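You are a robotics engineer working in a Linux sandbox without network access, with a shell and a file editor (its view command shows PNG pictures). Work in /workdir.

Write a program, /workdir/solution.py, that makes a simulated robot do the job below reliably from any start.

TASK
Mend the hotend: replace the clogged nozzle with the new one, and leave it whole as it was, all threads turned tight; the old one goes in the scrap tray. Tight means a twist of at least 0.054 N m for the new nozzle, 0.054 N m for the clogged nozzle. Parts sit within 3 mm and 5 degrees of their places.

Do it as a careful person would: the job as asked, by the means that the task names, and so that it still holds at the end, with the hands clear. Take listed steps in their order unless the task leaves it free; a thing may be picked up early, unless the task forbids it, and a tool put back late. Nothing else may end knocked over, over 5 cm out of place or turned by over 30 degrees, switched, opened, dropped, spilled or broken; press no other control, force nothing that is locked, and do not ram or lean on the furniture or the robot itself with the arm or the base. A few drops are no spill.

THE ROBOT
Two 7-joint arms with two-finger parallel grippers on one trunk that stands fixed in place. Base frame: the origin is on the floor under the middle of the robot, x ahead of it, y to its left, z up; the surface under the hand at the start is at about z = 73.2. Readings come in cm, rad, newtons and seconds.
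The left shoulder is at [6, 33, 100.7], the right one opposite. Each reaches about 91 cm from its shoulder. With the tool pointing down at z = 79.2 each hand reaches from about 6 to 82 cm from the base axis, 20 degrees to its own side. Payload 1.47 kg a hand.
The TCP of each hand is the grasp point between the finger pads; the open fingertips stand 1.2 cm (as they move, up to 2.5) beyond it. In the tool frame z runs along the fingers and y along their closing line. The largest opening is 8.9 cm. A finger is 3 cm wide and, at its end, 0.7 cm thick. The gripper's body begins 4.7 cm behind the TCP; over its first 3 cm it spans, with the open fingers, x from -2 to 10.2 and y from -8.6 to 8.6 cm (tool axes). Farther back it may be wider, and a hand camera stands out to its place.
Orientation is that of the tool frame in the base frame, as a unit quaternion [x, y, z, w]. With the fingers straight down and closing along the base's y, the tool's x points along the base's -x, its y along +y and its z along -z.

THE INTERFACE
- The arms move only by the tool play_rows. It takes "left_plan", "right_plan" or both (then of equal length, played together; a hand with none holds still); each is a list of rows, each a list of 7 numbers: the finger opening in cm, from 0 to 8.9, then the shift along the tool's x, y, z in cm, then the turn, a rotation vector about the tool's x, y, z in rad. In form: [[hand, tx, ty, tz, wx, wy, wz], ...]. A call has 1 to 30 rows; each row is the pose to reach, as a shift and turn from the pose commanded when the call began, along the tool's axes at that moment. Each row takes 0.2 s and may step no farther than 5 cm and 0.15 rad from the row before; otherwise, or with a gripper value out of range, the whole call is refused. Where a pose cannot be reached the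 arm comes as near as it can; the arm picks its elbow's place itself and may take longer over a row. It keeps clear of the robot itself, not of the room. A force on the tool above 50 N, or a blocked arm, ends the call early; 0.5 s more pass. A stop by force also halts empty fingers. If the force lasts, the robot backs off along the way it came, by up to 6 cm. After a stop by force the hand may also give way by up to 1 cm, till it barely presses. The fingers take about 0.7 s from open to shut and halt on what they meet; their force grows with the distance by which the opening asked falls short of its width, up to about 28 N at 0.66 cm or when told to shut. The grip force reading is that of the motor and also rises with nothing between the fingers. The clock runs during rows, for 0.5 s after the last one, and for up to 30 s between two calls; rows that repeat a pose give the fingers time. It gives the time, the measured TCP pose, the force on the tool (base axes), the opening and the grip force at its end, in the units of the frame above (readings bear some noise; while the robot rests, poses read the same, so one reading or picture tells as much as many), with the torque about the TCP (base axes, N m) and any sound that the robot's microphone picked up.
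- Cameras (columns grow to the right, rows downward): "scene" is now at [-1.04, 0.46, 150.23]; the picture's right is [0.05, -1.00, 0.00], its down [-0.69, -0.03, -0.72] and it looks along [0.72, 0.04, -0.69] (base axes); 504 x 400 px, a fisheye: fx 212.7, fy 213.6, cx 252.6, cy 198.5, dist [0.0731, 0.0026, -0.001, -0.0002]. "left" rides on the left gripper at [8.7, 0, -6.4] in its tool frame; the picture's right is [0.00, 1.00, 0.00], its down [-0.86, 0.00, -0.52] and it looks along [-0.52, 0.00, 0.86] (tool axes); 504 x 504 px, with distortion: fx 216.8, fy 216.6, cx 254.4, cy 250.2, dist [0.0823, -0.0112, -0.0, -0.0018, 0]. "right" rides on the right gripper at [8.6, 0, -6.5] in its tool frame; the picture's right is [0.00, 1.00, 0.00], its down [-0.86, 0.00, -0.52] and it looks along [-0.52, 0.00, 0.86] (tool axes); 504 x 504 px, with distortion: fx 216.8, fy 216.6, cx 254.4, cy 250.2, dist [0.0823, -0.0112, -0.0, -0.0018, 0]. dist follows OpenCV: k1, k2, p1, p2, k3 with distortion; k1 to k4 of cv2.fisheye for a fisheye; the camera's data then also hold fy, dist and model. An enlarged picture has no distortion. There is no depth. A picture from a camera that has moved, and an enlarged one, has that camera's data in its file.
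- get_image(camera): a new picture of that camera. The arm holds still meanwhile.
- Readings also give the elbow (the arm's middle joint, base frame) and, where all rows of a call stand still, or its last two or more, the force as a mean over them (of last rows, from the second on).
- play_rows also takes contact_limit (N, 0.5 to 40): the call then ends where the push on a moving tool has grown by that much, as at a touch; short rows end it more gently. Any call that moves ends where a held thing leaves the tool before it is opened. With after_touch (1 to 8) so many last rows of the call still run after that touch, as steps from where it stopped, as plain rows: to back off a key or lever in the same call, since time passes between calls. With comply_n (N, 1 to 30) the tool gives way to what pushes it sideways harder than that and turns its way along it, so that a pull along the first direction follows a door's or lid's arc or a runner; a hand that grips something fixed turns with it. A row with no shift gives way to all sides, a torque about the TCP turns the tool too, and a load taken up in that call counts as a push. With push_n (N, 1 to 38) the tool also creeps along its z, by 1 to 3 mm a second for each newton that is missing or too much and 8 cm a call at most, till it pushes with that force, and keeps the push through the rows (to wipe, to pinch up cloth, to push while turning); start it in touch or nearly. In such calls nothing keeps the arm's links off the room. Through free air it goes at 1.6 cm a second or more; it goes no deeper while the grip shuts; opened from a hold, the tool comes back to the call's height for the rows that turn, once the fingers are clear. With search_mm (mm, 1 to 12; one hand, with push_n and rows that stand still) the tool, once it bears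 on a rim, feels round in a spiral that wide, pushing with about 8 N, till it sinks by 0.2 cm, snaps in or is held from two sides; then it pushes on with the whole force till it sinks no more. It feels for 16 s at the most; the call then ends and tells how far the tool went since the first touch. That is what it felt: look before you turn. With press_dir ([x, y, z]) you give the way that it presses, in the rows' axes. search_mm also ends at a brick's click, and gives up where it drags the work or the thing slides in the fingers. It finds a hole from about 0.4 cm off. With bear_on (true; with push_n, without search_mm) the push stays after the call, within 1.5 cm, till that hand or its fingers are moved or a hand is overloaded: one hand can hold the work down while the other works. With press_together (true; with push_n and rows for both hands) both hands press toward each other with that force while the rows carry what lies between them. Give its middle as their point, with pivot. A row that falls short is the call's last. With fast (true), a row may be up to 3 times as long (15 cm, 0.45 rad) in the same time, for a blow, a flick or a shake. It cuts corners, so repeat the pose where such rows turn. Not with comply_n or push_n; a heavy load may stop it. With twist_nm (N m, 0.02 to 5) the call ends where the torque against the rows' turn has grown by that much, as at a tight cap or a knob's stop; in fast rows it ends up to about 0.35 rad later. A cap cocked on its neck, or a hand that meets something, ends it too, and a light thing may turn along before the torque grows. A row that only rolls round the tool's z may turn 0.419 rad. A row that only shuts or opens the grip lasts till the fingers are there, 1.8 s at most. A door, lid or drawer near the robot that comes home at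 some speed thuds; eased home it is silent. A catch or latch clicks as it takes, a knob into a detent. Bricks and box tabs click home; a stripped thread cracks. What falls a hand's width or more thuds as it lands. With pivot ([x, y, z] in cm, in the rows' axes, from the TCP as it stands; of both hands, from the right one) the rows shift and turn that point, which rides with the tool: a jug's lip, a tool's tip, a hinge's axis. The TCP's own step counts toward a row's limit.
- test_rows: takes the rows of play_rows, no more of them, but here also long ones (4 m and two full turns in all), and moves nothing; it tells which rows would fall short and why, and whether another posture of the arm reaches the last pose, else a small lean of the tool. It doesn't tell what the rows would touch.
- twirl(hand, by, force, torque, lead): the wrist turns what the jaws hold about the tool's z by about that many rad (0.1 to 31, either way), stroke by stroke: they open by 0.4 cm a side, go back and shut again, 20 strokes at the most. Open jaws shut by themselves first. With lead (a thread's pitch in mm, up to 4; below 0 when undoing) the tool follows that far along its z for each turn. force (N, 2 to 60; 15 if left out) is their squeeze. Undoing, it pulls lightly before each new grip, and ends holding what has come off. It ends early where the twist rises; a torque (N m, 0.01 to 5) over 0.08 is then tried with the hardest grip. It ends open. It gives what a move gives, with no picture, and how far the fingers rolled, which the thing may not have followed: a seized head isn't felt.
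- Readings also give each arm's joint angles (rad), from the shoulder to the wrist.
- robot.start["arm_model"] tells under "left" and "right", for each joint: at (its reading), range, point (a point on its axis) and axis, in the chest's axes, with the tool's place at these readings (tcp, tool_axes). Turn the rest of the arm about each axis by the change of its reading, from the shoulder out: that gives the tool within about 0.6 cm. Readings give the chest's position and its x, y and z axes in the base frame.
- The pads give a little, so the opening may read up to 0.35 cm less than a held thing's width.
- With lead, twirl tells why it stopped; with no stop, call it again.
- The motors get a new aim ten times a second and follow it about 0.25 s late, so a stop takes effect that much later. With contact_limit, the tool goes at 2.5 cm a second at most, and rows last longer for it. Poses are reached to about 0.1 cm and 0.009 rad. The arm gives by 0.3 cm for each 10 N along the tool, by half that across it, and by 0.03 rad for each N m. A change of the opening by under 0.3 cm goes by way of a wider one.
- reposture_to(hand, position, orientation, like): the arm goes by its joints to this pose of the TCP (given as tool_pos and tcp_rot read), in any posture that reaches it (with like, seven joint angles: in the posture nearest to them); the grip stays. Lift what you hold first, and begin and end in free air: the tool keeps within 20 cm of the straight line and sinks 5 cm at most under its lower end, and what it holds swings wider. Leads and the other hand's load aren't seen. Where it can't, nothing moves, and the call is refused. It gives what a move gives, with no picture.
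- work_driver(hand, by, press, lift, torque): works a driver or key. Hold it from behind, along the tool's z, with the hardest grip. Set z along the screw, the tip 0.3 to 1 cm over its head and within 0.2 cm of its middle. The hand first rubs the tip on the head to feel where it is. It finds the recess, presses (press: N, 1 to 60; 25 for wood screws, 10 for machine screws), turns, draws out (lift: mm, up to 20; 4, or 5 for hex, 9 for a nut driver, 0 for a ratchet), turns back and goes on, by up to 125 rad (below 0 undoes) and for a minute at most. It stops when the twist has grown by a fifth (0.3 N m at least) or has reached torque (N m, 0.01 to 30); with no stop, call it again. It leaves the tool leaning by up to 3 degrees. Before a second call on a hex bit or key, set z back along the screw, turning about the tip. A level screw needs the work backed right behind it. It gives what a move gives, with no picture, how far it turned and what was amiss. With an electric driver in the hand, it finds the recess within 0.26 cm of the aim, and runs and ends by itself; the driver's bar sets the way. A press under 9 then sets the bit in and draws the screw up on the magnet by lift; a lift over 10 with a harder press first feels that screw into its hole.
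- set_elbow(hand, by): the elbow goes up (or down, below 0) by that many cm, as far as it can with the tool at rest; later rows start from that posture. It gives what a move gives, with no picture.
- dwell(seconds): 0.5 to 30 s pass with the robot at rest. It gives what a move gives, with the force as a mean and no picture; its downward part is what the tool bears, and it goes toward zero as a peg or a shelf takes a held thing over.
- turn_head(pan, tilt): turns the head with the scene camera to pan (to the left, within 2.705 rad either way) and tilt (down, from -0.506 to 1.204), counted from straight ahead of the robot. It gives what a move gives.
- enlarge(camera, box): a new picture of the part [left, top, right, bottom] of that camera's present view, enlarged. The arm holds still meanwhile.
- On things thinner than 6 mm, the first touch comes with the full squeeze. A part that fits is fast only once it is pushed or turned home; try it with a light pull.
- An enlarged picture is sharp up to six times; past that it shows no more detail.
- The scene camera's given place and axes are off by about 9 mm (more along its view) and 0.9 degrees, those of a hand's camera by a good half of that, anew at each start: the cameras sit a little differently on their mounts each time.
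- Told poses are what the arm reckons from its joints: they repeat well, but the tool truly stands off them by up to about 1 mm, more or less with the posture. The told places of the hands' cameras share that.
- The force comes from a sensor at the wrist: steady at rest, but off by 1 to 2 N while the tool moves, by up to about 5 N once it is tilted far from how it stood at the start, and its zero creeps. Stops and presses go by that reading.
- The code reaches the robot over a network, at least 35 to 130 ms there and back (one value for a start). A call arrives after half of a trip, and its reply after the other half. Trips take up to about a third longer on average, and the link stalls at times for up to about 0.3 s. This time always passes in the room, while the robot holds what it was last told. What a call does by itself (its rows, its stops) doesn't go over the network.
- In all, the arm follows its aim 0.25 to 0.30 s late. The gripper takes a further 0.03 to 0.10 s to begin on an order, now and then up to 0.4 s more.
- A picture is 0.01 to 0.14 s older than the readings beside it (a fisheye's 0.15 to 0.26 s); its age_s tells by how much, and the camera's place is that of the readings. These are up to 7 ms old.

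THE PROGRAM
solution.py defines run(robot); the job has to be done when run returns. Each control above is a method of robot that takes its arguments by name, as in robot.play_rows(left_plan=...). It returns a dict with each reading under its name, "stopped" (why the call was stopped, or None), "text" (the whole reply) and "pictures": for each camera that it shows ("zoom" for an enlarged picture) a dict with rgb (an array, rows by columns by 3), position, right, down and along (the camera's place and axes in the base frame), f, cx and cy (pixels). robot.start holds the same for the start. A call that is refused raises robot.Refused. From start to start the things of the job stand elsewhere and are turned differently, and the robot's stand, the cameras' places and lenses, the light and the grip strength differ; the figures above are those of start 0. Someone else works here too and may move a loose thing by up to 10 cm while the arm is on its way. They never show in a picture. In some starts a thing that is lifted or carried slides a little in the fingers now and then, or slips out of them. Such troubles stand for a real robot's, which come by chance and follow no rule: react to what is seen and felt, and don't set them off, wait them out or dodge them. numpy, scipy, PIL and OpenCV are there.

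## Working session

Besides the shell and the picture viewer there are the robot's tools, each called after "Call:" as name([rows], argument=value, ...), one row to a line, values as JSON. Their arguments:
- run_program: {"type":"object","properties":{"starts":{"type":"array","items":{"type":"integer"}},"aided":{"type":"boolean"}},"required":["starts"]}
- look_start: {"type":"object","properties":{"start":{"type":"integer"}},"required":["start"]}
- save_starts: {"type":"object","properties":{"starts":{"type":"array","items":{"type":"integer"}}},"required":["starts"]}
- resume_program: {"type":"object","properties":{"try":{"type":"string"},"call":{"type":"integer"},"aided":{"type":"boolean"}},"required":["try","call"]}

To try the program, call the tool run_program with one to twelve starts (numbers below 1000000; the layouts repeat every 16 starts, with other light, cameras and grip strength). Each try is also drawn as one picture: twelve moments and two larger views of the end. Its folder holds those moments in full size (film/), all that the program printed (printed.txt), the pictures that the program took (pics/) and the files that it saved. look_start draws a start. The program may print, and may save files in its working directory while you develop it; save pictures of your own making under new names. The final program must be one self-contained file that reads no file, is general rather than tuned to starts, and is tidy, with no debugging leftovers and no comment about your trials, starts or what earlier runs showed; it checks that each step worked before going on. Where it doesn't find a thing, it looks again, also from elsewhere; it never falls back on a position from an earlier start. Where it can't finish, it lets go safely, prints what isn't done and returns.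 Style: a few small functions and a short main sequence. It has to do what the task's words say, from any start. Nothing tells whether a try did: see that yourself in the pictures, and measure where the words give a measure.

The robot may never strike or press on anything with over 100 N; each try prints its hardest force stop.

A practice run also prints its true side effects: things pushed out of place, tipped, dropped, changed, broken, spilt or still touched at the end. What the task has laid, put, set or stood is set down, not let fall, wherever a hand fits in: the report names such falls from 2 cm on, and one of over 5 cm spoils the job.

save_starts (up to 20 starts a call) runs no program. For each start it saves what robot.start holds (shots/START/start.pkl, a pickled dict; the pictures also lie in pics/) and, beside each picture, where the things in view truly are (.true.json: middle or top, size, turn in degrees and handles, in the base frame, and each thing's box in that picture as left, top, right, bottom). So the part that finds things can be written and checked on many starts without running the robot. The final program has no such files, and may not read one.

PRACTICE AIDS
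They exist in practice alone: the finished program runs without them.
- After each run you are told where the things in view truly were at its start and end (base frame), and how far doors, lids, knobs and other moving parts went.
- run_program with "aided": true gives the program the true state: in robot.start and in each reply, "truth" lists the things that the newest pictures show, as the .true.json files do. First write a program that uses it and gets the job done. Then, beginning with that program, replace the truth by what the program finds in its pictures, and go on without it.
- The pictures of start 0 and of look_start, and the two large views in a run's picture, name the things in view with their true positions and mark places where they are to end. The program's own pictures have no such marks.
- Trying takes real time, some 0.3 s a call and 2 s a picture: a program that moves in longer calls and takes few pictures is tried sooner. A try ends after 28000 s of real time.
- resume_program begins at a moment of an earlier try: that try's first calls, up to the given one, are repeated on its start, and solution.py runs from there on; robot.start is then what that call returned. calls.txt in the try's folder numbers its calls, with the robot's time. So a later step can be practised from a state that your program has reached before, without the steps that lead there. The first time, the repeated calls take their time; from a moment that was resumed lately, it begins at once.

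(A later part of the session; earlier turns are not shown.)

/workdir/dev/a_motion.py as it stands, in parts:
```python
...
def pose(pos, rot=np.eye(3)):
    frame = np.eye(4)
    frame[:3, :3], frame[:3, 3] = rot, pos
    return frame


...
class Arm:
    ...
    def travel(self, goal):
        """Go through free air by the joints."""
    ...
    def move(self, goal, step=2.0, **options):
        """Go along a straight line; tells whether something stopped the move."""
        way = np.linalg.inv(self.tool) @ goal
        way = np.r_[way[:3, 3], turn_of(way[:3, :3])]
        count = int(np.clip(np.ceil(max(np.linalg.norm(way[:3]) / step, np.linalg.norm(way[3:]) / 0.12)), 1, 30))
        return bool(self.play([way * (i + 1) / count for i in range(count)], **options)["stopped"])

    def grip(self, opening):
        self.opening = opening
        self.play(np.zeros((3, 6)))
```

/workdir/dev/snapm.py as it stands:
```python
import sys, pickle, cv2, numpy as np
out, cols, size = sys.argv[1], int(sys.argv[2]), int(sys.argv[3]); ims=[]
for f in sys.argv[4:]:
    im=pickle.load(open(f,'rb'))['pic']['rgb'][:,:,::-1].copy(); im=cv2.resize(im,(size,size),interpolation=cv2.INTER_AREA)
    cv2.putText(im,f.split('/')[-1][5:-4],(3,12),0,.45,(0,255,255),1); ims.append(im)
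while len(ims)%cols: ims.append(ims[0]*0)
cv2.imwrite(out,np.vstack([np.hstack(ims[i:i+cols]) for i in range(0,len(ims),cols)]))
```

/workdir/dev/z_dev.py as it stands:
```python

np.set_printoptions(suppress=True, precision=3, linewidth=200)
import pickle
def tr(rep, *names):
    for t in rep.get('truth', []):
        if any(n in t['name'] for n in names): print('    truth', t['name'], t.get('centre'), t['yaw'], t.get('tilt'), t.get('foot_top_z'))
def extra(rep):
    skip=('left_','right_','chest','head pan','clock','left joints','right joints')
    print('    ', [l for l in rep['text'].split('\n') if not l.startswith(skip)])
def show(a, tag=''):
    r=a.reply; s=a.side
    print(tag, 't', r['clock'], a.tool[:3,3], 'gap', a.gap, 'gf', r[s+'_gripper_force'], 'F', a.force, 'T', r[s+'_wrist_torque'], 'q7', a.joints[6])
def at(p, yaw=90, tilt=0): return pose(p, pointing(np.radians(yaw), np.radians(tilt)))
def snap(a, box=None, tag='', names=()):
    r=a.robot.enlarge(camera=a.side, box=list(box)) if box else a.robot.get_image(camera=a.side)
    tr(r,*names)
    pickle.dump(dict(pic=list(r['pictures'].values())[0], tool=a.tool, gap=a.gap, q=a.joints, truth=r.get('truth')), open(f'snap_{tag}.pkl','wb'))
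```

View /tmp/a.png

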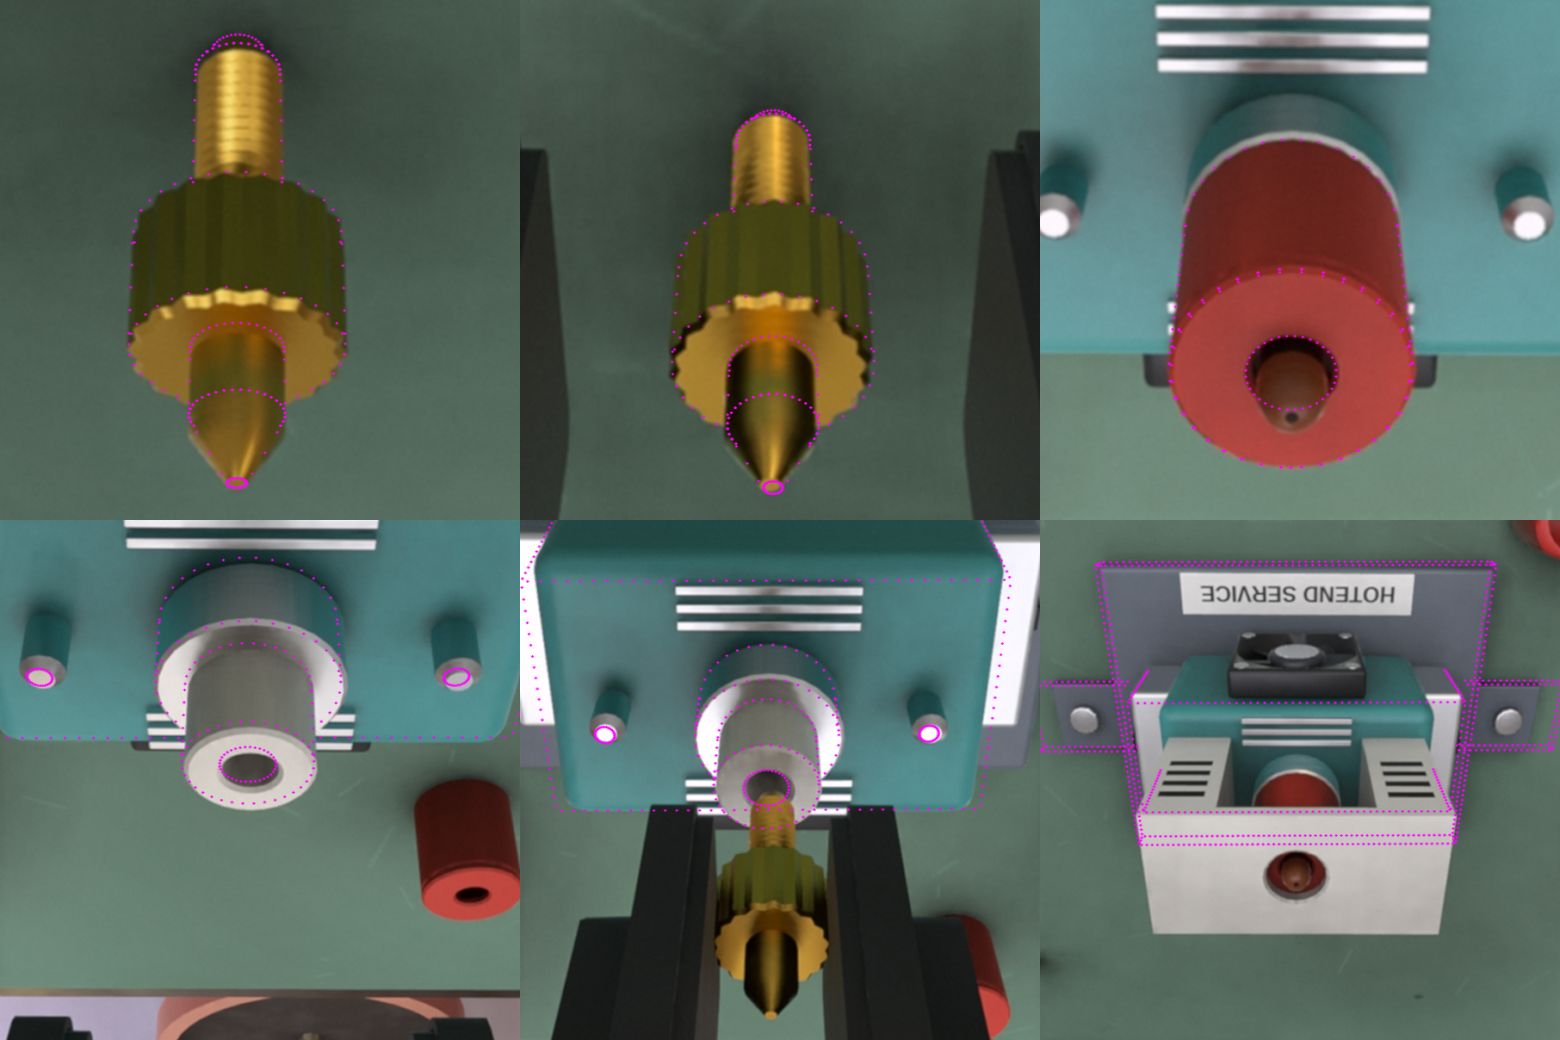

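```bash
cd /workdir; cat > dev/m.py <<'E'
def run(robot):
    T={t['name']:t for t in robot.start['truth']}
    arms=[Arm(robot,s) for s in ('left','right')]
    for a in arms:
        a.move(pose([44,a.tool[1,3]*.9,122],a.tool[:3,:3]),step=4); a.move(pose([45,np.sign(a.shoulder[1])*21,128],a.tool[:3,:3]),step=4)
    a=arms[0]
    N=np.array(T['new nozzle']['centre']); H=np.array(T['fan duct']['centre'])
    def zoom(cam,p,size,tag,pic):
        F=np.array([pic['right'],pic['down'],pic['along']]); l=F@(p-pic['position']); 
        if cam=='scene': r=np.hypot(*l[:2]); th=np.arctan2(r,l[2]); u=l[:2]/r*th*(1+.0731*th*th)*pic['f']+[pic['cx'],pic['cy']]
        else: u=l[:2]/l[2]*pic['f']+[pic['cx'],pic['cy']]
        r=robot.enlarge(camera=cam,box=[int(u[0]-size/2),int(u[1]-size/2),int(u[0]+size/2),int(u[1]+size/2)])
        pickle.dump(dict(pic=r['pictures']['zoom'], tool=a.tool, gap=a.gap, q=a.joints, truth=r.get('truth')), open(f'snap_{tag}.pkl','wb'))
    if N[0]>47 and N[0]<48:
        robot.turn_head(pan=0,tilt=.7)
        for i,(yaw,tilt,g) in enumerate([(90,0,1.4),(0,-45,1.4),(0,-45,8.9)]):
            a.grip(g); a.travel(at([42 if i==0 else 52,6,105],yaw,tilt))
            pic=robot.get_image(camera='scene')['pictures']['scene']
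            zoom('scene',a.tool[:3,3]-5*a.tool[:3,2],100,f'hand{i}',pic)
        a.travel(at([45,8,105],90))
        a.grip(1.4)
        pic=arms[1].robot.get_image(camera='right')['pictures']['right']; zoom('right',a.tool[:3,3]-3*a.tool[:3,2],120,'hand3',pic)
    a.grip(8.9)
    for i,yaw in enumerate((200,290)):
        for nm,P,size in (('noz',N,84),('blk',H+[-20,0,-6],200)):
            a.travel(at([P[0],P[1],87],yaw))
            r=robot.get_image(camera='left'); 
            if i==0 and nm=='noz': print(list(r))
            zoom('left',P,size,f'{nm}{i}',r['pictures']['left'])
E
cat dev/a_motion.py dev/z_dev.py dev/m.py > solution.py
```

```text
(no output)
```

Call:
run_program(starts=[0,4,9,10], aided=true)

```text
start 0: the program crashed; ended at 13 s after 10 calls; force stops 0; side effects: none; picture: runs/014_start0/film.png
truly, at the start (base frame, cm): new nozzle middle [47.7, -7.2, 73.9], turned 66.0 degrees; heater cover middle [59.0, -2.5, 81.0], turned -180.0 degrees; fan duct middle [59.0, -2.5, 80.8], turned -180.0 degrees; clogged nozzle middle [59.0, -2.5, 81.2], turned -180.0 degrees; scrap top [74.3, -1.4, 73.6], turned -148.0 degrees; hotend leaflet middle [65.7, -33.2, 86.5], turned -178.0 degrees
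truly, at the end (base frame, cm): new nozzle middle [47.7, -7.2, 73.9], turned 66.0 degrees; heater cover middle [59.0, -2.5, 81.0], turned -180.0 degrees; fan duct middle [59.0, -2.5, 80.8], turned -180.0 degrees; clogged nozzle middle [59.0, -2.5, 81.2], turned -180.0 degrees; scrap top [74.3, -1.4, 73.6], turned -148.0 degrees
Traceback (most recent call last):
  File "solution.py", line 164, in run
    a.grip(g); a.travel(at([42 if i==0 else 52,6,105],yaw,tilt))
               ~~~~~~~~^^^^^^^^^^^^^^^^^^^^^^^^^^^^^^^^^^^^^^^^^
  File "solution.py", line 112, in travel
    raise Trouble("a place is out of reach")
<run_path>.Trouble: a place is out of reach

start 4: the program ran to its end; ended at 18 s after 17 calls; force stops 0; side effects: none; picture: runs/014_start4/film.png
truly, at the start (base frame, cm): new nozzle middle [38.7, 3.7, 75.3], turned 101.0 degrees; heater cover middle [59.0, 2.5, 81.0], turned -180.0 degrees; fan duct middle [59.0, 2.5, 80.8], turned -180.0 degrees; clogged nozzle middle [59.0, 2.5, 81.2], turned 180.0 degrees; scrap top [74.9, 11.0, 73.6], turned -179.0 degrees; hotend leaflet middle [69.5, -26.6, 86.5], turned -173.0 degrees
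truly, at the end (base frame, cm): new nozzle middle [38.7, 3.7, 75.3], turned 101.0 degrees; heater cover middle [59.0, 2.5, 81.0], turned -180.0 degrees; fan duct middle [59.0, 2.5, 80.8], turned -180.0 degrees; clogged nozzle middle [59.0, 2.5, 81.2], turned 180.0 degrees; scrap top [74.9, 11.0, 73.6], turned -179.0 degrees; scrap tray middle [74.9, 11.0, 74.6], turned -179.0 degrees; hotend leaflet middle [69.5, -26.6, 86.5], turned -173.0 degrees
['stopped', 'text', 'taken', 'truth', 'pictures']

start 9: the program ran to its end; ended at 17 s after 17 calls; force stops 0; side effects: none; picture: runs/014_start9/film.png
truly, at the start (base frame, cm): new nozzle middle [50.9, 2.1, 75.3], turned -98.0 degrees; heater cover middle [59.0, 2.5, 81.0], turned -180.0 degrees; fan duct middle [59.0, 2.5, 80.8], turned -180.0 degrees; clogged nozzle middle [59.0, 2.5, 81.2], turned -180.0 degrees; scrap top [79.5, 0.0, 73.6], turned -167.0 degrees; hotend leaflet middle [58.6, -20.4, 86.5], turned -173.0 degrees
truly, at the end (base frame, cm): new nozzle middle [50.9, 2.1, 75.3], turned -98.0 degrees; heater cover middle [59.0, 2.5, 81.0], turned -180.0 degrees; fan duct middle [59.0, 2.5, 80.8], turned -180.0 degrees; clogged nozzle middle [59.0, 2.5, 81.2], turned -180.0 degrees; scrap top [79.5, 0.0, 73.6], turned -167.0 degrees; hotend leaflet middle [58.6, -20.4, 86.5], turned -173.0 degrees; scrap tray middle [79.5, 0.0, 74.6], turned -167.0 degrees
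['stopped', 'text', 'taken', 'truth', 'pictures']

start 10: the program ran to its end; ended at 18 s after 17 calls; force stops 0; side effects: none; picture: runs/014_start10/film.png
truly, at the start (base frame, cm): new nozzle middle [32.5, 0.6, 73.9], turned 82.0 degrees; heater cover middle [59.0, 2.5, 81.0], turned -180.0 degrees; fan duct middle [59.0, 2.5, 80.8], turned -180.0 degrees; clogged nozzle middle [59.0, 2.5, 81.2], turned 180.0 degrees; scrap top [81.3, 4.1, 73.6], turned 176.0 degrees; hotend leaflet middle [71.3, -18.7, 86.5], turned 173.0 degrees
truly, at the end (base frame, cm): new nozzle middle [32.5, 0.6, 73.9], turned 82.0 degrees; heater cover middle [59.0, 2.5, 81.0], turned -180.0 degrees; fan duct middle [59.0, 2.5, 80.8], turned -180.0 degrees; clogged nozzle middle [59.0, 2.5, 81.2], turned 180.0 degrees; scrap top [81.3, 4.1, 73.6], turned 176.0 degrees; hotend leaflet middle [71.3, -18.7, 86.5], turned 173.0 degrees; scrap tray middle [81.3, 4.1, 74.6], turned 176.0 degrees
['stopped', 'text', 'taken', 'truth', 'pictures']
```

```bash
cd /workdir; python3 dev/snapm.py /tmp/a.png 4 400 runs/014_start0/snap_hand{0,1,2,3}.pkl runs/014_start{0,4,9,10}/snap_noz0.pkl runs/014_start{0,4,9,10}/snap_noz1.pkl
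```

```text
Traceback (most recent call last):
  File "/workdir/dev/snapm.py", line 4, in <module>
    im=pickle.load(open(f,'rb'))['pic']['rgb'][:,:,::-1].copy(); im=cv2.resize(im,(size,size),interpolation=cv2.INTER_AREA)
                   ~~~~^^^^^^^^
FileNotFoundError: [Errno 2] No such file or directory: 'runs/014_start0/snap_hand1.pkl'
```

View /tmp/a.png

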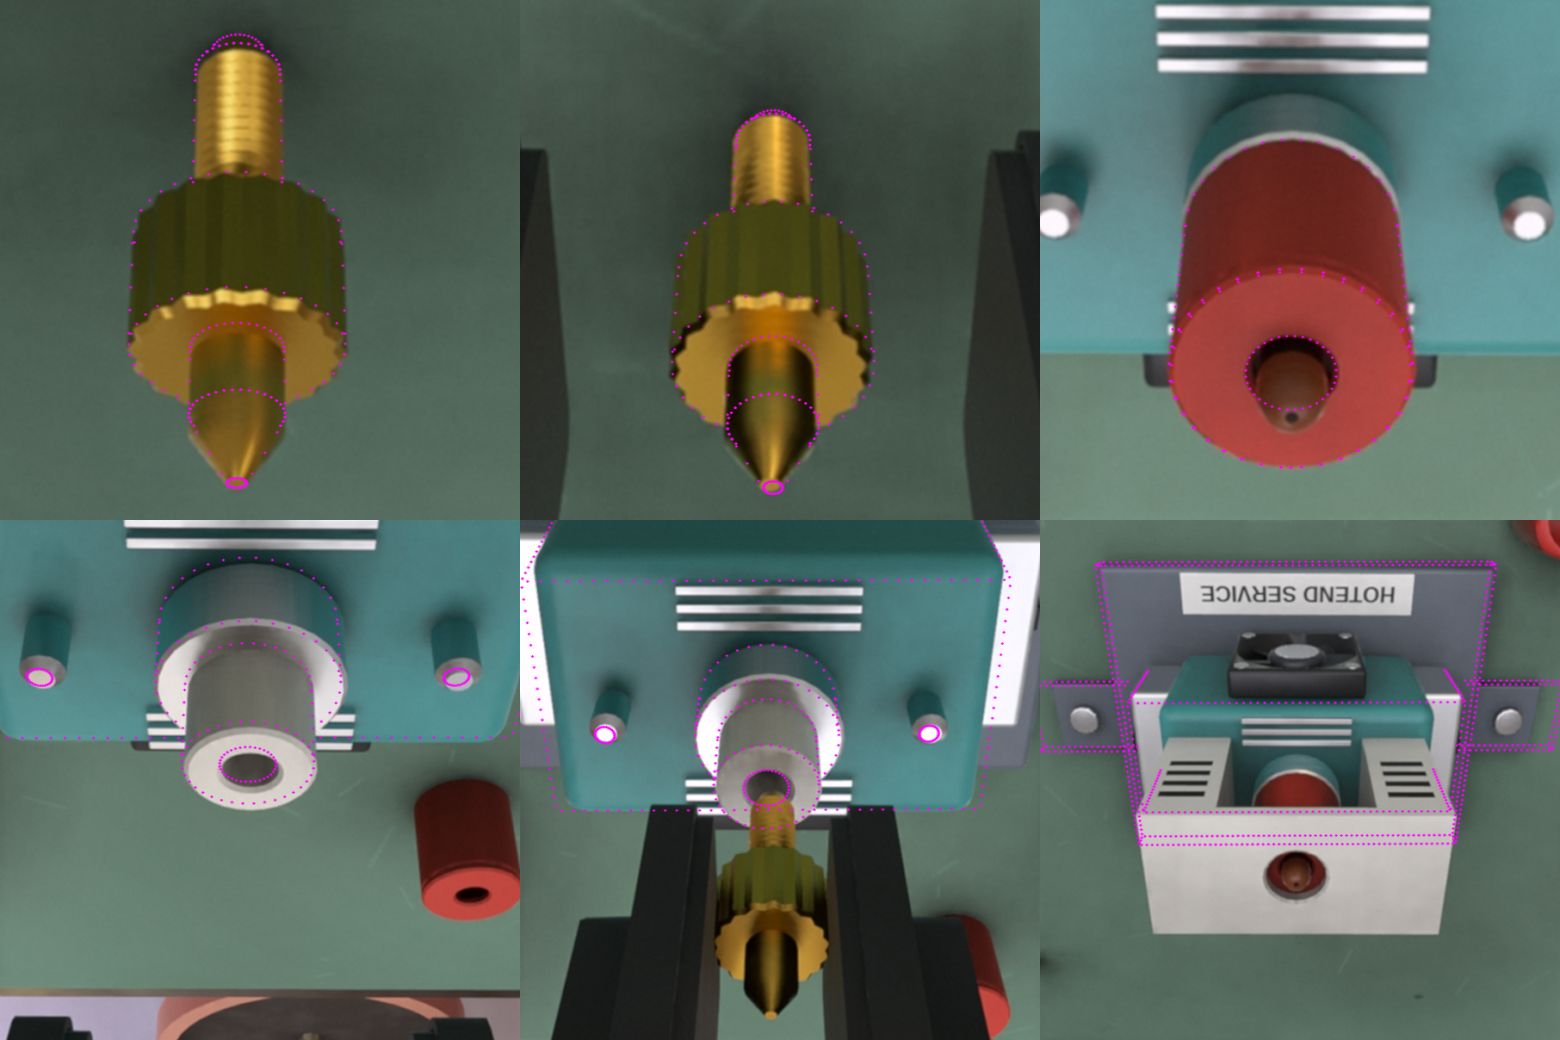

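```bash
cd /workdir; ls; ls dev; cat dev/a_motion.py
```

```text
dev
pics
runs
shots
solution.py
start0
a_motion.py
b_view.py
errs.pkl
lib0.py
m.py
mont.py
snapm.py
tl.py
z_dev.py
import itertools

import cv2
import numpy as np
from scipy.spatial.transform import Rotation

X, Y, Z = np.eye(3)
OPEN = 8.9


class Trouble(Exception):
    """A step did not work."""


def turn(vector):
    return cv2.Rodrigues(np.asarray(vector, float))[0]


def turn_of(rot):
    return Rotation.from_matrix(rot).as_rotvec()


def unit(vector):
    return vector / np.linalg.norm(vector, axis=-1, keepdims=True)


def swing(a, b):
    """The least turn that takes direction a to direction b."""
    axis = np.cross(a, b)
    size = np.linalg.norm(axis)
    return axis / max(size, 1e-9) * np.arctan2(size, a @ b)


def pose(pos, rot=np.eye(3)):
    frame = np.eye(4)
    frame[:3, :3], frame[:3, 3] = rot, pos
    return frame


def apply(frame, points):
    return np.asarray(points) @ frame[:3, :3].T + frame[:3, 3]


def shifted(frame, by):
    return pose(frame[:3, 3] + by, frame[:3, :3])


def heading(frame):
    return np.arctan2(frame[1, 0], frame[0, 0])


def pointing(yaw, tilt=0.0):
    """Fingers down, the camera looking toward yaw; a tilt above 0 lowers the camera."""
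    return turn(Z * yaw) @ turn(Y * (np.pi - tilt))


def fingertip(gap):
    """How far the fingertips stand beyond the TCP."""
    return np.interp(gap, [0, 1.4, 2.2, 3.2, 5, 6.6, 8.9], [2.45, 2.5, 2.5, 2.45, 2.25, 1.93, 1.2])


class Arm:
    def __init__(self, robot, side):
        self.robot, self.side = robot, side
        self.model = {k: np.array(v) for k, v in robot.start["arm_model"][side].items()}
        self.chest = pose(robot.start["chest position"], np.array(robot.start["chest axes"]).T)
        self.shoulder = apply(self.chest, self.model["point"][0])
        self.read(robot.start)
        self.opening = min(self.gap, OPEN)

    def read(self, reply):
        self.reply = reply
        rot = Rotation.from_quat(reply[self.side + "_tcp_rot"]).as_matrix()
        self.tool = pose(reply[self.side + "_tool_pos"], rot)
        self.joints = np.array(reply[self.side + "_joint angles"])
        self.force = np.array(reply[self.side + "_wrist_force"])
        self.gap = reply[self.side + "_finger_gap"]
        return reply

    def chain(self, joints):
        """The tool's frame and each joint's point and axis."""
        frame, points, axes = self.chest, [], []
        for point, axis, by in zip(self.model["point"], self.model["axis"], joints - self.model["at"]):
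            points.append(apply(frame, point))
            axes.append(frame[:3, :3] @ axis)
            rot = turn(unit(axis) * by)
            frame = frame @ pose(point - rot @ point, rot)
        return frame @ pose(self.model["tcp"], self.model["tool_axes"].T), np.array(points), np.array(axes)

    def posture(self, goal):
        """Joint angles for a tool frame, with the elbow up, or None."""
        joints = np.array([0, 0.4, 0, 1.5, 0, 1.1, 0])
        freedom = np.array([1, 1, 0.02, 1, 1, 1, 0])
        for _ in range(60):
            tool, points, axes = self.chain(joints)
            tip, along = tool[:3, 3], tool[:3, 2]
            error = np.r_[(goal[:3, 3] - tip) / 30, swing(along, goal[:3, 2])]
            size = np.linalg.norm(error)
            if size < 1e-3:
                break
            slope = np.hstack([np.cross(axes, tip - points) / 30, axes - np.outer(axes @ along, along)]).T
            step = freedom * (slope.T @ np.linalg.solve(slope * freedom @ slope.T + 1e-3 * np.eye(6), error))
            joints = joints + step * min(1, 0.2 / np.abs(step).max())
        joints[6] = turn_of(goal[:3, :3] @ tool[:3, :3].T) @ axes[6]
        low, high = self.model["range"].T
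        return joints if size < 1e-3 and np.all((joints > low + 0.1) & (joints < high - 0.1)) else None

    def travel(self, goal):
        """Go through free air by the joints."""
        joints = self.posture(goal)
        if joints is None:
            raise Trouble("a place is out of reach")
        return self.read(self.robot.reposture_to(
            hand=self.side, position=goal[:3, 3].tolist(), like=joints.tolist(),
            orientation=Rotation.from_matrix(goal[:3, :3]).as_quat().tolist()))

    def play(self, rows, **options):
        rows = [[float(self.opening), *map(float, row)] for row in rows]
        return self.read(self.robot.play_rows(**{self.side + "_plan": rows}, **options))

    def move(self, goal, step=2.0, **options):
        """Go along a straight line; tells whether something stopped the move."""
        way = np.linalg.inv(self.tool) @ goal
        way = np.r_[way[:3, 3], turn_of(way[:3, :3])]
        count = int(np.clip(np.ceil(max(np.linalg.norm(way[:3]) / step, np.linalg.norm(way[3:]) / 0.12)), 1, 30))
        return bool(self.play([way * (i + 1) / count for i in range(count)], **options)["stopped"])

    def grip(self, opening):
        self.opening = opening
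        self.play(np.zeros((3, 6)))
```

```bash
cd /workdir; cat dev/b_view.py; echo ------; cat dev/z_dev.py; echo -----; cat dev/tl.py; echo ----; cat dev/snapm.py; echo; cat dev/m.py
```

```text
# Shapes of the things, each in its own frame with z up from the middle of its foot.

class Box:
    def __init__(self, low, high):
        self.middle, self.half = np.add(high, low) / 2, np.subtract(high, low) / 2
        self.corners = self.middle + self.half * list(itertools.product((-1, 1), repeat=3))

    def distance(self, points):
        beyond = np.abs(points - self.middle) - self.half
        return np.linalg.norm(np.maximum(beyond, 0), axis=-1) + np.minimum(beyond.max(-1), 0)

    def lines(self, eye):
        return []


class Round:
    def __init__(self, bottom, top, radius, top_radius=None):
        self.heights, self.radii = np.array([bottom, top]), np.array([radius, top_radius or radius])
        self.corners = np.vstack([ring(r, z) for r, z in zip(self.radii, self.heights)])

    def distance(self, points):
        z = points[..., 2]
        aside = np.hypot(points[..., 0], points[..., 1]) - np.interp(z, self.heights, self.radii)
        return np.maximum(aside, np.maximum(self.heights[0] - z, z - self.heights[1]))

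    def lines(self, eye):
        radius = np.polyval(np.polyfit(self.heights, self.radii, 1), eye[2])
        spread = np.arccos(np.clip(radius / np.hypot(*eye[:2]), -1, 1))
        flanks = [[(r * np.cos(a), r * np.sin(a), z) for r, z in zip(self.radii, self.heights)]
                  for a in np.arctan2(eye[1], eye[0]) + np.array([-spread, spread])]
        return flanks + [line for rim in np.split(self.corners, 2) for line in loop(rim)]


def ring(radius, z, x=0.0):
    angles = np.linspace(0, 2 * np.pi, 36, endpoint=False)
    return np.c_[x + radius * np.cos(angles), radius * np.sin(angles), np.full(36, z)]


def loop(points):
    return list(zip(points, np.roll(points, 1, axis=0)))


def extrude(outline, half_width):
    """The edges of a prism with this outline in x and z."""
    front, back = (np.insert(np.array(outline, float), 1, y, axis=1) for y in (-half_width, half_width))
    return loop(front) + loop(back) + list(zip(front, back))


class Shape:
    """Solid parts, and the lines that show on them besides the outlines of the round ones."""

    def __init__(self, name, colour, parts, lines=()):
        self.name, self.colour, self.parts, self.lines = name, colour, parts, list(lines)
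        self.corners = np.vstack([part.corners for part in parts])
        self.middle = (self.corners.min(0) + self.corners.max(0)) / 2

    def distance(self, points):
        return np.min([part.distance(points) for part in self.parts], axis=0)

    def edges(self, eye):
        """Points on the edges that an eye sees, with the edges' directions."""
        lines = np.array([line for part in self.parts for line in part.lines(eye)] + self.lines, float)
        spans = lines[:, 1] - lines[:, 0]
        counts = np.ceil(np.linalg.norm(spans, axis=1) / 0.2).astype(int)
        shares = np.concatenate([(np.arange(n) + 0.5) / n for n in counts])
        index = np.repeat(np.arange(len(lines)), counts)
        points = lines[index, 0] + spans[index] * shares[:, None]
        rays = points + unit(eye - points) * np.geomspace(0.04, 7, 24)[:, None, None]
        seen = self.distance(rays).min(0) > -0.012
        return points[seen], unit(spans[index])[seen]


#SHAPES

# Seeing.

class View:
    """A hand camera's picture; error is the camera's true frame in its told one."""

    def __init__(self, picture, tool, error):
        self.rgb = cv2.GaussianBlur(picture["rgb"].astype(np.float32), (0, 0), 0.8)
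        axes = np.array([picture[k] for k in ("right", "down", "along")]).T
        self.told = pose(picture["position"], Rotation.from_matrix(axes).as_matrix())
        self.tool, self.error = tool, error
        self.focal = np.array([picture["f"], picture.get("fy", picture["f"])])
        self.centre = np.array([picture["cx"], picture["cy"]])
        self.dist = picture.get("dist", np.zeros(2))

    def eye(self):
        return (self.told @ self.error)[:3, 3]

    def project(self, points, error=None):
        frame = self.told @ (self.error if error is None else error)
        local = (np.asarray(points) - frame[:3, 3]) @ frame[:3, :3]
        flat = local[..., :2] / np.maximum(local[..., 2:], 0.1)
        r2 = np.minimum((flat ** 2).sum(-1, keepdims=True), 3)
        return flat * (1 + r2 * (self.dist[0] + r2 * self.dist[1])) * self.focal + self.centre


def sample(image, pixels):
    pixels = np.clip(pixels, -9, 9999).astype(np.float32)
    flat = np.resize(pixels, (-(-pixels.size // 2000), 1000, 2))
    values = cv2.remap(image, flat, None, cv2.INTER_LINEAR, borderMode=cv2.BORDER_REPLICATE).reshape(-1, *image.shape[2:])
    return values[:pixels.size // 2].reshape(pixels.shape[:-1] + image.shape[2:])


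def hunt(view, pixels, normals, reach):
    """The shift in the picture that lays these edge points best on edges of their direction."""
    steps = np.arange(-reach, reach + 1, 3)
    shifts = np.stack(np.meshgrid(steps, steps), axis=-1).reshape(-1, 1, 2)
    spots, across = pixels[::2] + shifts, 2.5 * normals[::2]
    contrast = np.linalg.norm(sample(view.rgb, spots + across) - sample(view.rgb, spots - across), axis=2)
    merit = np.sqrt(np.minimum(contrast, 60)).mean(1).reshape(len(steps), -1)
    return shifts[cv2.GaussianBlur(merit, (0, 0), 0.8).argmax(), 0]


def match_edges(shape, frame, view, reach, roam=0):
    """For each edge point in view: the point, its normal in the picture, the edge found and its weight."""
    points, ways = shape.edges(apply(np.linalg.inv(frame), view.eye()))
    pixels = view.project(apply(frame, points))
    along = unit(view.project(apply(frame, points + 0.01 * ways)) - pixels + 1e-9)
    normals = along[:, ::-1] * [1, -1]
    if roam:
        pixels = pixels + hunt(view, pixels, normals, roam)
    keep = np.all((pixels > reach + 4) & (pixels < np.array(view.rgb.shape[1::-1]) - reach - 4), axis=1)
    points, pixels, along, normals = points[keep], pixels[keep], along[keep], normals[keep]
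    if len(points) < 10:
        raise Trouble(f"the {shape.name} is out of view")
    offsets = np.arange(-reach - 2, reach + 3)
    spots = pixels[:, None] + normals[:, None] * offsets[:, None]
    colours = np.mean([sample(view.rgb, spots + along[:, None] * k) for k in (-1.5, 0, 1.5)], axis=0)
    slope = np.linalg.norm(colours[:, 2:] - colours[:, :-2], axis=2)
    left, mid, right = slope[:, :-2], slope[:, 1:-1], slope[:, 2:]
    merit = np.sqrt(mid) * ((mid >= left) & (mid > right)) * np.exp(-0.7 * (offsets[2:-2] / reach) ** 2)
    pick = np.arange(len(points)), merit.argmax(1)
    fine = 0.5 * (right - left)[pick] / np.maximum((2 * mid - left - right)[pick], 1e-6)
    found = pixels + normals * (pick[1] - reach + np.clip(fine, -0.5, 0.5))[:, None]
    return points, normals, found, np.clip((mid[pick] - 5) / 15, 0, 1) * (merit[pick] > 0)


def fit(shape, frame, views, slack, roam=45, calibrate=False):
    """Lay a shape's edges on the pictures'. Gives its frame and the least share of edges found in a view.

    slack: how far it may be off, as shifts along and turns about its own axes.
    With calibrate, the camera's error is fitted too and left in the views.
    """
    slack = np.r_[slack, CAMERA_SLACK if calibrate else []]
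    centre, error = pose(shape.middle), views[0].error.copy()

    def frames(change):
        moved = frame @ centre @ pose(change[:3], turn(change[3:6])) @ np.linalg.inv(centre)
        return moved, error @ pose(change[6:9], turn(change[9:])) if calibrate else None

    def misses(change, matches):
        moved, camera = frames(change * slack)
        return [((view.project(apply(moved, points), camera) - found) * normals).sum(1)
                for view, (points, normals, found, _) in zip(views, matches)]

    change = np.zeros(len(slack))
    for reach, roam in zip((10, 10, 7, 5, 3, 3), (roam, roam // 3, 0, 0, 0, 0)):
        matches = [match_edges(shape, frames(change * slack)[0], view, reach, roam) for view in views]
        trust = np.concatenate([m[3] * 40 / len(m[3]) for m in matches])
        for lenience in (max(roam, 1), 1, 1):
            miss = np.concatenate(misses(change, matches))
            slope = np.array([np.concatenate(misses(change + d, matches)) - miss
                              for d in 1e-3 * np.eye(len(slack))]) * 1e3
            weight = trust / (1 + (miss / (0.4 * reach * lenience)) ** 2) ** 2
            change -= np.linalg.solve(slope * weight @ slope.T + np.eye(len(slack)), slope @ (weight * miss) + change)
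        if calibrate:
            views[0].error[:] = frames(change * slack)[1]
    shares = [np.mean(m[3] * (np.abs(miss) < 2)) for m, miss in zip(matches, misses(change, matches))]
    return frames(change * slack)[0], min(shares)
------

np.set_printoptions(suppress=True, precision=3, linewidth=200)
import pickle
def tr(rep, *names):
    for t in rep.get('truth', []):
        if any(n in t['name'] for n in names): print('    truth', t['name'], t.get('centre'), t['yaw'], t.get('tilt'), t.get('foot_top_z'))
def extra(rep):
    skip=('left_','right_','chest','head pan','clock','left joints','right joints')
    print('    ', [l for l in rep['text'].split('\n') if not l.startswith(skip)])
def show(a, tag=''):
    r=a.reply; s=a.side
    print(tag, 't', r['clock'], a.tool[:3,3], 'gap', a.gap, 'gf', r[s+'_gripper_force'], 'F', a.force, 'T', r[s+'_wrist_torque'], 'q7', a.joints[6])
def at(p, yaw=90, tilt=0): return pose(p, pointing(np.radians(yaw), np.radians(tilt)))
def snap(a, box=None, tag='', names=()):
    r=a.robot.enlarge(camera=a.side, box=list(box)) if box else a.robot.get_image(camera=a.side)
    tr(r,*names)
    pickle.dump(dict(pic=list(r['pictures'].values())[0], tool=a.tool, gap=a.gap, q=a.joints, truth=r.get('truth')), open(f'snap_{tag}.pkl','wb'))
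-----
import pickle,glob,json,time
exec(open('dev/a_motion.py').read()); exec(open('dev/b_view.py').read()); np.set_printoptions(suppress=True, precision=3, linewidth=220)
CAMERA_SLACK=[.5,.5,.5,.012,.012,.012]
def load(f,err=None):
    d=pickle.load(open(f,'rb')); v=View(d['pic'],d['tool'],np.eye(4) if err is None else err); v.gap=d['gap']; v.raw=d['pic']['rgb']; v.T={t['name']:t for t in d.get('truth') or []}; return v
def draw(v,items,k=1):
    im=cv2.resize(v.raw[:,:,::-1],None,fx=k,fy=k,interpolation=cv2.INTER_CUBIC).copy()
    for sh,F in items:
        P,_=sh.edges(apply(np.linalg.inv(F),v.eye()))
        for u in (v.project(apply(F,P))+.5)*k-.5: cv2.circle(im,(int(u[0]*16),int(u[1]*16)),14,(255,0,255),-1,cv2.LINE_AA,4)
    return im
def sheet(ims,cols,out='/tmp/a.png',size=None):
    if size: ims=[cv2.resize(i,(size,size),interpolation=cv2.INTER_AREA) for i in ims]
    ims=list(ims)
    while len(ims)%cols: ims.append(ims[0]*0)
    cv2.imwrite(out,np.vstack([np.hstack(ims[i:i+cols]) for i in range(0,len(ims),cols)]))
def loadpng(f,err=None):
    d=json.load(open(f+'.json')); d['rgb']=cv2.imread(f+'.png')[:,:,::-1].copy(); v=View(d,None,np.eye(4) if err is None else err); v.raw=d['rgb']; return v
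def duct(l=3.3,w=1.6,h=3.9,a=1.45,t=3.55,r=.7):
    return Shape('duct','white',[Box((-l,-w,0),(-a,w,h)),Box((a,-w,0),(l,w,h)),Box((-l,-w,t),(l,w,h))],loop(ring(r,h))+extrude([(-l,0),(-a,0),(-a,t),(a,t),(a,0),(l,0),(l,h),(-l,h)],w))
def tune(make,par,sets,names=None,steps=(.04,.02,.01)):
    def cost(p):
        sh=make(**p); c=0
        for F,V in sets:
            for v in V:
                P,N,fo,w=match_edges(sh,F,v,5); m=((v.project(apply(F,P))-fo)*N).sum(1); c+=np.mean(w*np.exp(-m**2/3))
        return c
    best=cost(par)
    for st in steps:
        for k in names or par:
            for sg in (1,-1):
                while True:
                    p=dict(par); p[k]=round(p[k]+sg*st,3); c=cost(p)
                    if c>best+1e-4: par,best=p,c
                    else: break
    return par
----
import sys, pickle, cv2, numpy as np
out, cols, size = sys.argv[1], int(sys.argv[2]), int(sys.argv[3]); ims=[]
for f in sys.argv[4:]:
    im=pickle.load(open(f,'rb'))['pic']['rgb'][:,:,::-1].copy(); im=cv2.resize(im,(size,size),interpolation=cv2.INTER_AREA)
    cv2.putText(im,f.split('/')[-1][5:-4],(3,12),0,.45,(0,255,255),1); ims.append(im)
while len(ims)%cols: ims.append(ims[0]*0)
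cv2.imwrite(out,np.vstack([np.hstack(ims[i:i+cols]) for i in range(0,len(ims),cols)]))

def run(robot):
    T={t['name']:t for t in robot.start['truth']}
    arms=[Arm(robot,s) for s in ('left','right')]
    for a in arms:
        a.move(pose([44,a.tool[1,3]*.9,122],a.tool[:3,:3]),step=4); a.move(pose([45,np.sign(a.shoulder[1])*21,128],a.tool[:3,:3]),step=4)
    a=arms[0]
    N=np.array(T['new nozzle']['centre']); H=np.array(T['fan duct']['centre'])
    def zoom(cam,p,size,tag,pic):
        F=np.array([pic['right'],pic['down'],pic['along']]); l=F@(p-pic['position']); 
        if cam=='scene': r=np.hypot(*l[:2]); th=np.arctan2(r,l[2]); u=l[:2]/r*th*(1+.0731*th*th)*pic['f']+[pic['cx'],pic['cy']]
        else: u=l[:2]/l[2]*pic['f']+[pic['cx'],pic['cy']]
        r=robot.enlarge(camera=cam,box=[int(u[0]-size/2),int(u[1]-size/2),int(u[0]+size/2),int(u[1]+size/2)])
        pickle.dump(dict(pic=r['pictures']['zoom'], tool=a.tool, gap=a.gap, q=a.joints, truth=r.get('truth')), open(f'snap_{tag}.pkl','wb'))
    if N[0]>47 and N[0]<48:
        robot.turn_head(pan=0,tilt=.7)
        for i,(yaw,tilt,g) in enumerate([(90,0,1.4),(0,-45,1.4),(0,-45,8.9)]):
            a.grip(g); a.travel(at([42 if i==0 else 52,6,105],yaw,tilt))
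            pic=robot.get_image(camera='scene')['pictures']['scene']
            zoom('scene',a.tool[:3,3]-5*a.tool[:3,2],100,f'hand{i}',pic)
        a.travel(at([45,8,105],90))
        a.grip(1.4)
        pic=arms[1].robot.get_image(camera='right')['pictures']['right']; zoom('right',a.tool[:3,3]-3*a.tool[:3,2],120,'hand3',pic)
    a.grip(8.9)
    for i,yaw in enumerate((200,290)):
        for nm,P,size in (('noz',N,84),('blk',H+[-20,0,-6],200)):
            a.travel(at([P[0],P[1],87],yaw))
            r=robot.get_image(camera='left'); 
            if i==0 and nm=='noz': print(list(r))
            zoom('left',P,size,f'{nm}{i}',r['pictures']['left'])
```

```bash
cd /workdir; python3 dev/snapm.py /tmp/a.png 4 380 runs/014_start0/snap_hand0.pkl runs/014_start{4,9,10}/snap_{noz0,noz1}.pkl; python3 dev/snapm.py /tmp/b.png 3 480 runs/014_start{4,9,10}/snap_{blk0,blk1}.pkl; ls runs | tail -30; nproc; cat shots/0/pics/*left*.true.json 2>/dev/null | head -60; ls shots/0 shots/0/pics
```

```text
002_start1
003_start0
004_start0
005_start3
006_start1
007_start1
008_start1
009_start1
010_start1
011_start1
012_start1
013_start0
013_start10
013_start11
013_start12
013_start14
013_start15
013_start2
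013_start24
013_start3
013_start4
013_start7
013_start9
014_start0
014_start10
014_start4
014_start9
2
{"time_s": 0.0, "things": [{"name": "new nozzle", "centre": [47.7, -7.2, 73.9], "size": [1.4, 1.4, 3.5], "yaw": 66.0, "tilt": 90, "foot_top_z": [73.1, 74.7], "box": [119, 183, 129, 202]}, {"name": "heater cover", "centre": [59.0, -2.5, 81.0], "size": [2.2, 2.2, 2.5], "yaw": -180.0, "tilt": 0, "foot_top_z": [79.8, 82.3], "box": [144, 262, 160, 276]}, {"name": "fan duct", "centre": [59.0, -2.5, 80.8], "size": [6.6, 3.2, 3.9], "yaw": -180.0, "tilt": 0, "foot_top_z": [78.8, 82.7], "box": [132, 246, 168, 289]}, {"name": "clogged nozzle", "centre": [59.0, -2.5, 81.2], "size": [1.4, 1.4, 3.5], "yaw": -180.0, "tilt": 0, "foot_top_z": [79.4, 82.9], "box": [145, 271, 151, 275]}, {"name": "scrap", "top": [74.3, -1.4, 73.6], "size": [11.4, 8.4], "yaw": -148.0}, {"name": "hotend leaflet", "centre": [65.7, -33.2, 86.5], "size": [42.0, 19.3, 26.5], "yaw": -178.0, "tilt": 0, "foot_top_z": [73.2, 99.7], "box": [-7, 168, 97, 409]}]}shots/0:
pics
start.pkl

shots/0/pics:
000_left.json
000_left.png
000_left.true.json
000_right.json
000_right.png
000_right.true.json
000_scene.json
000_scene.png
000_scene.true.json
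```

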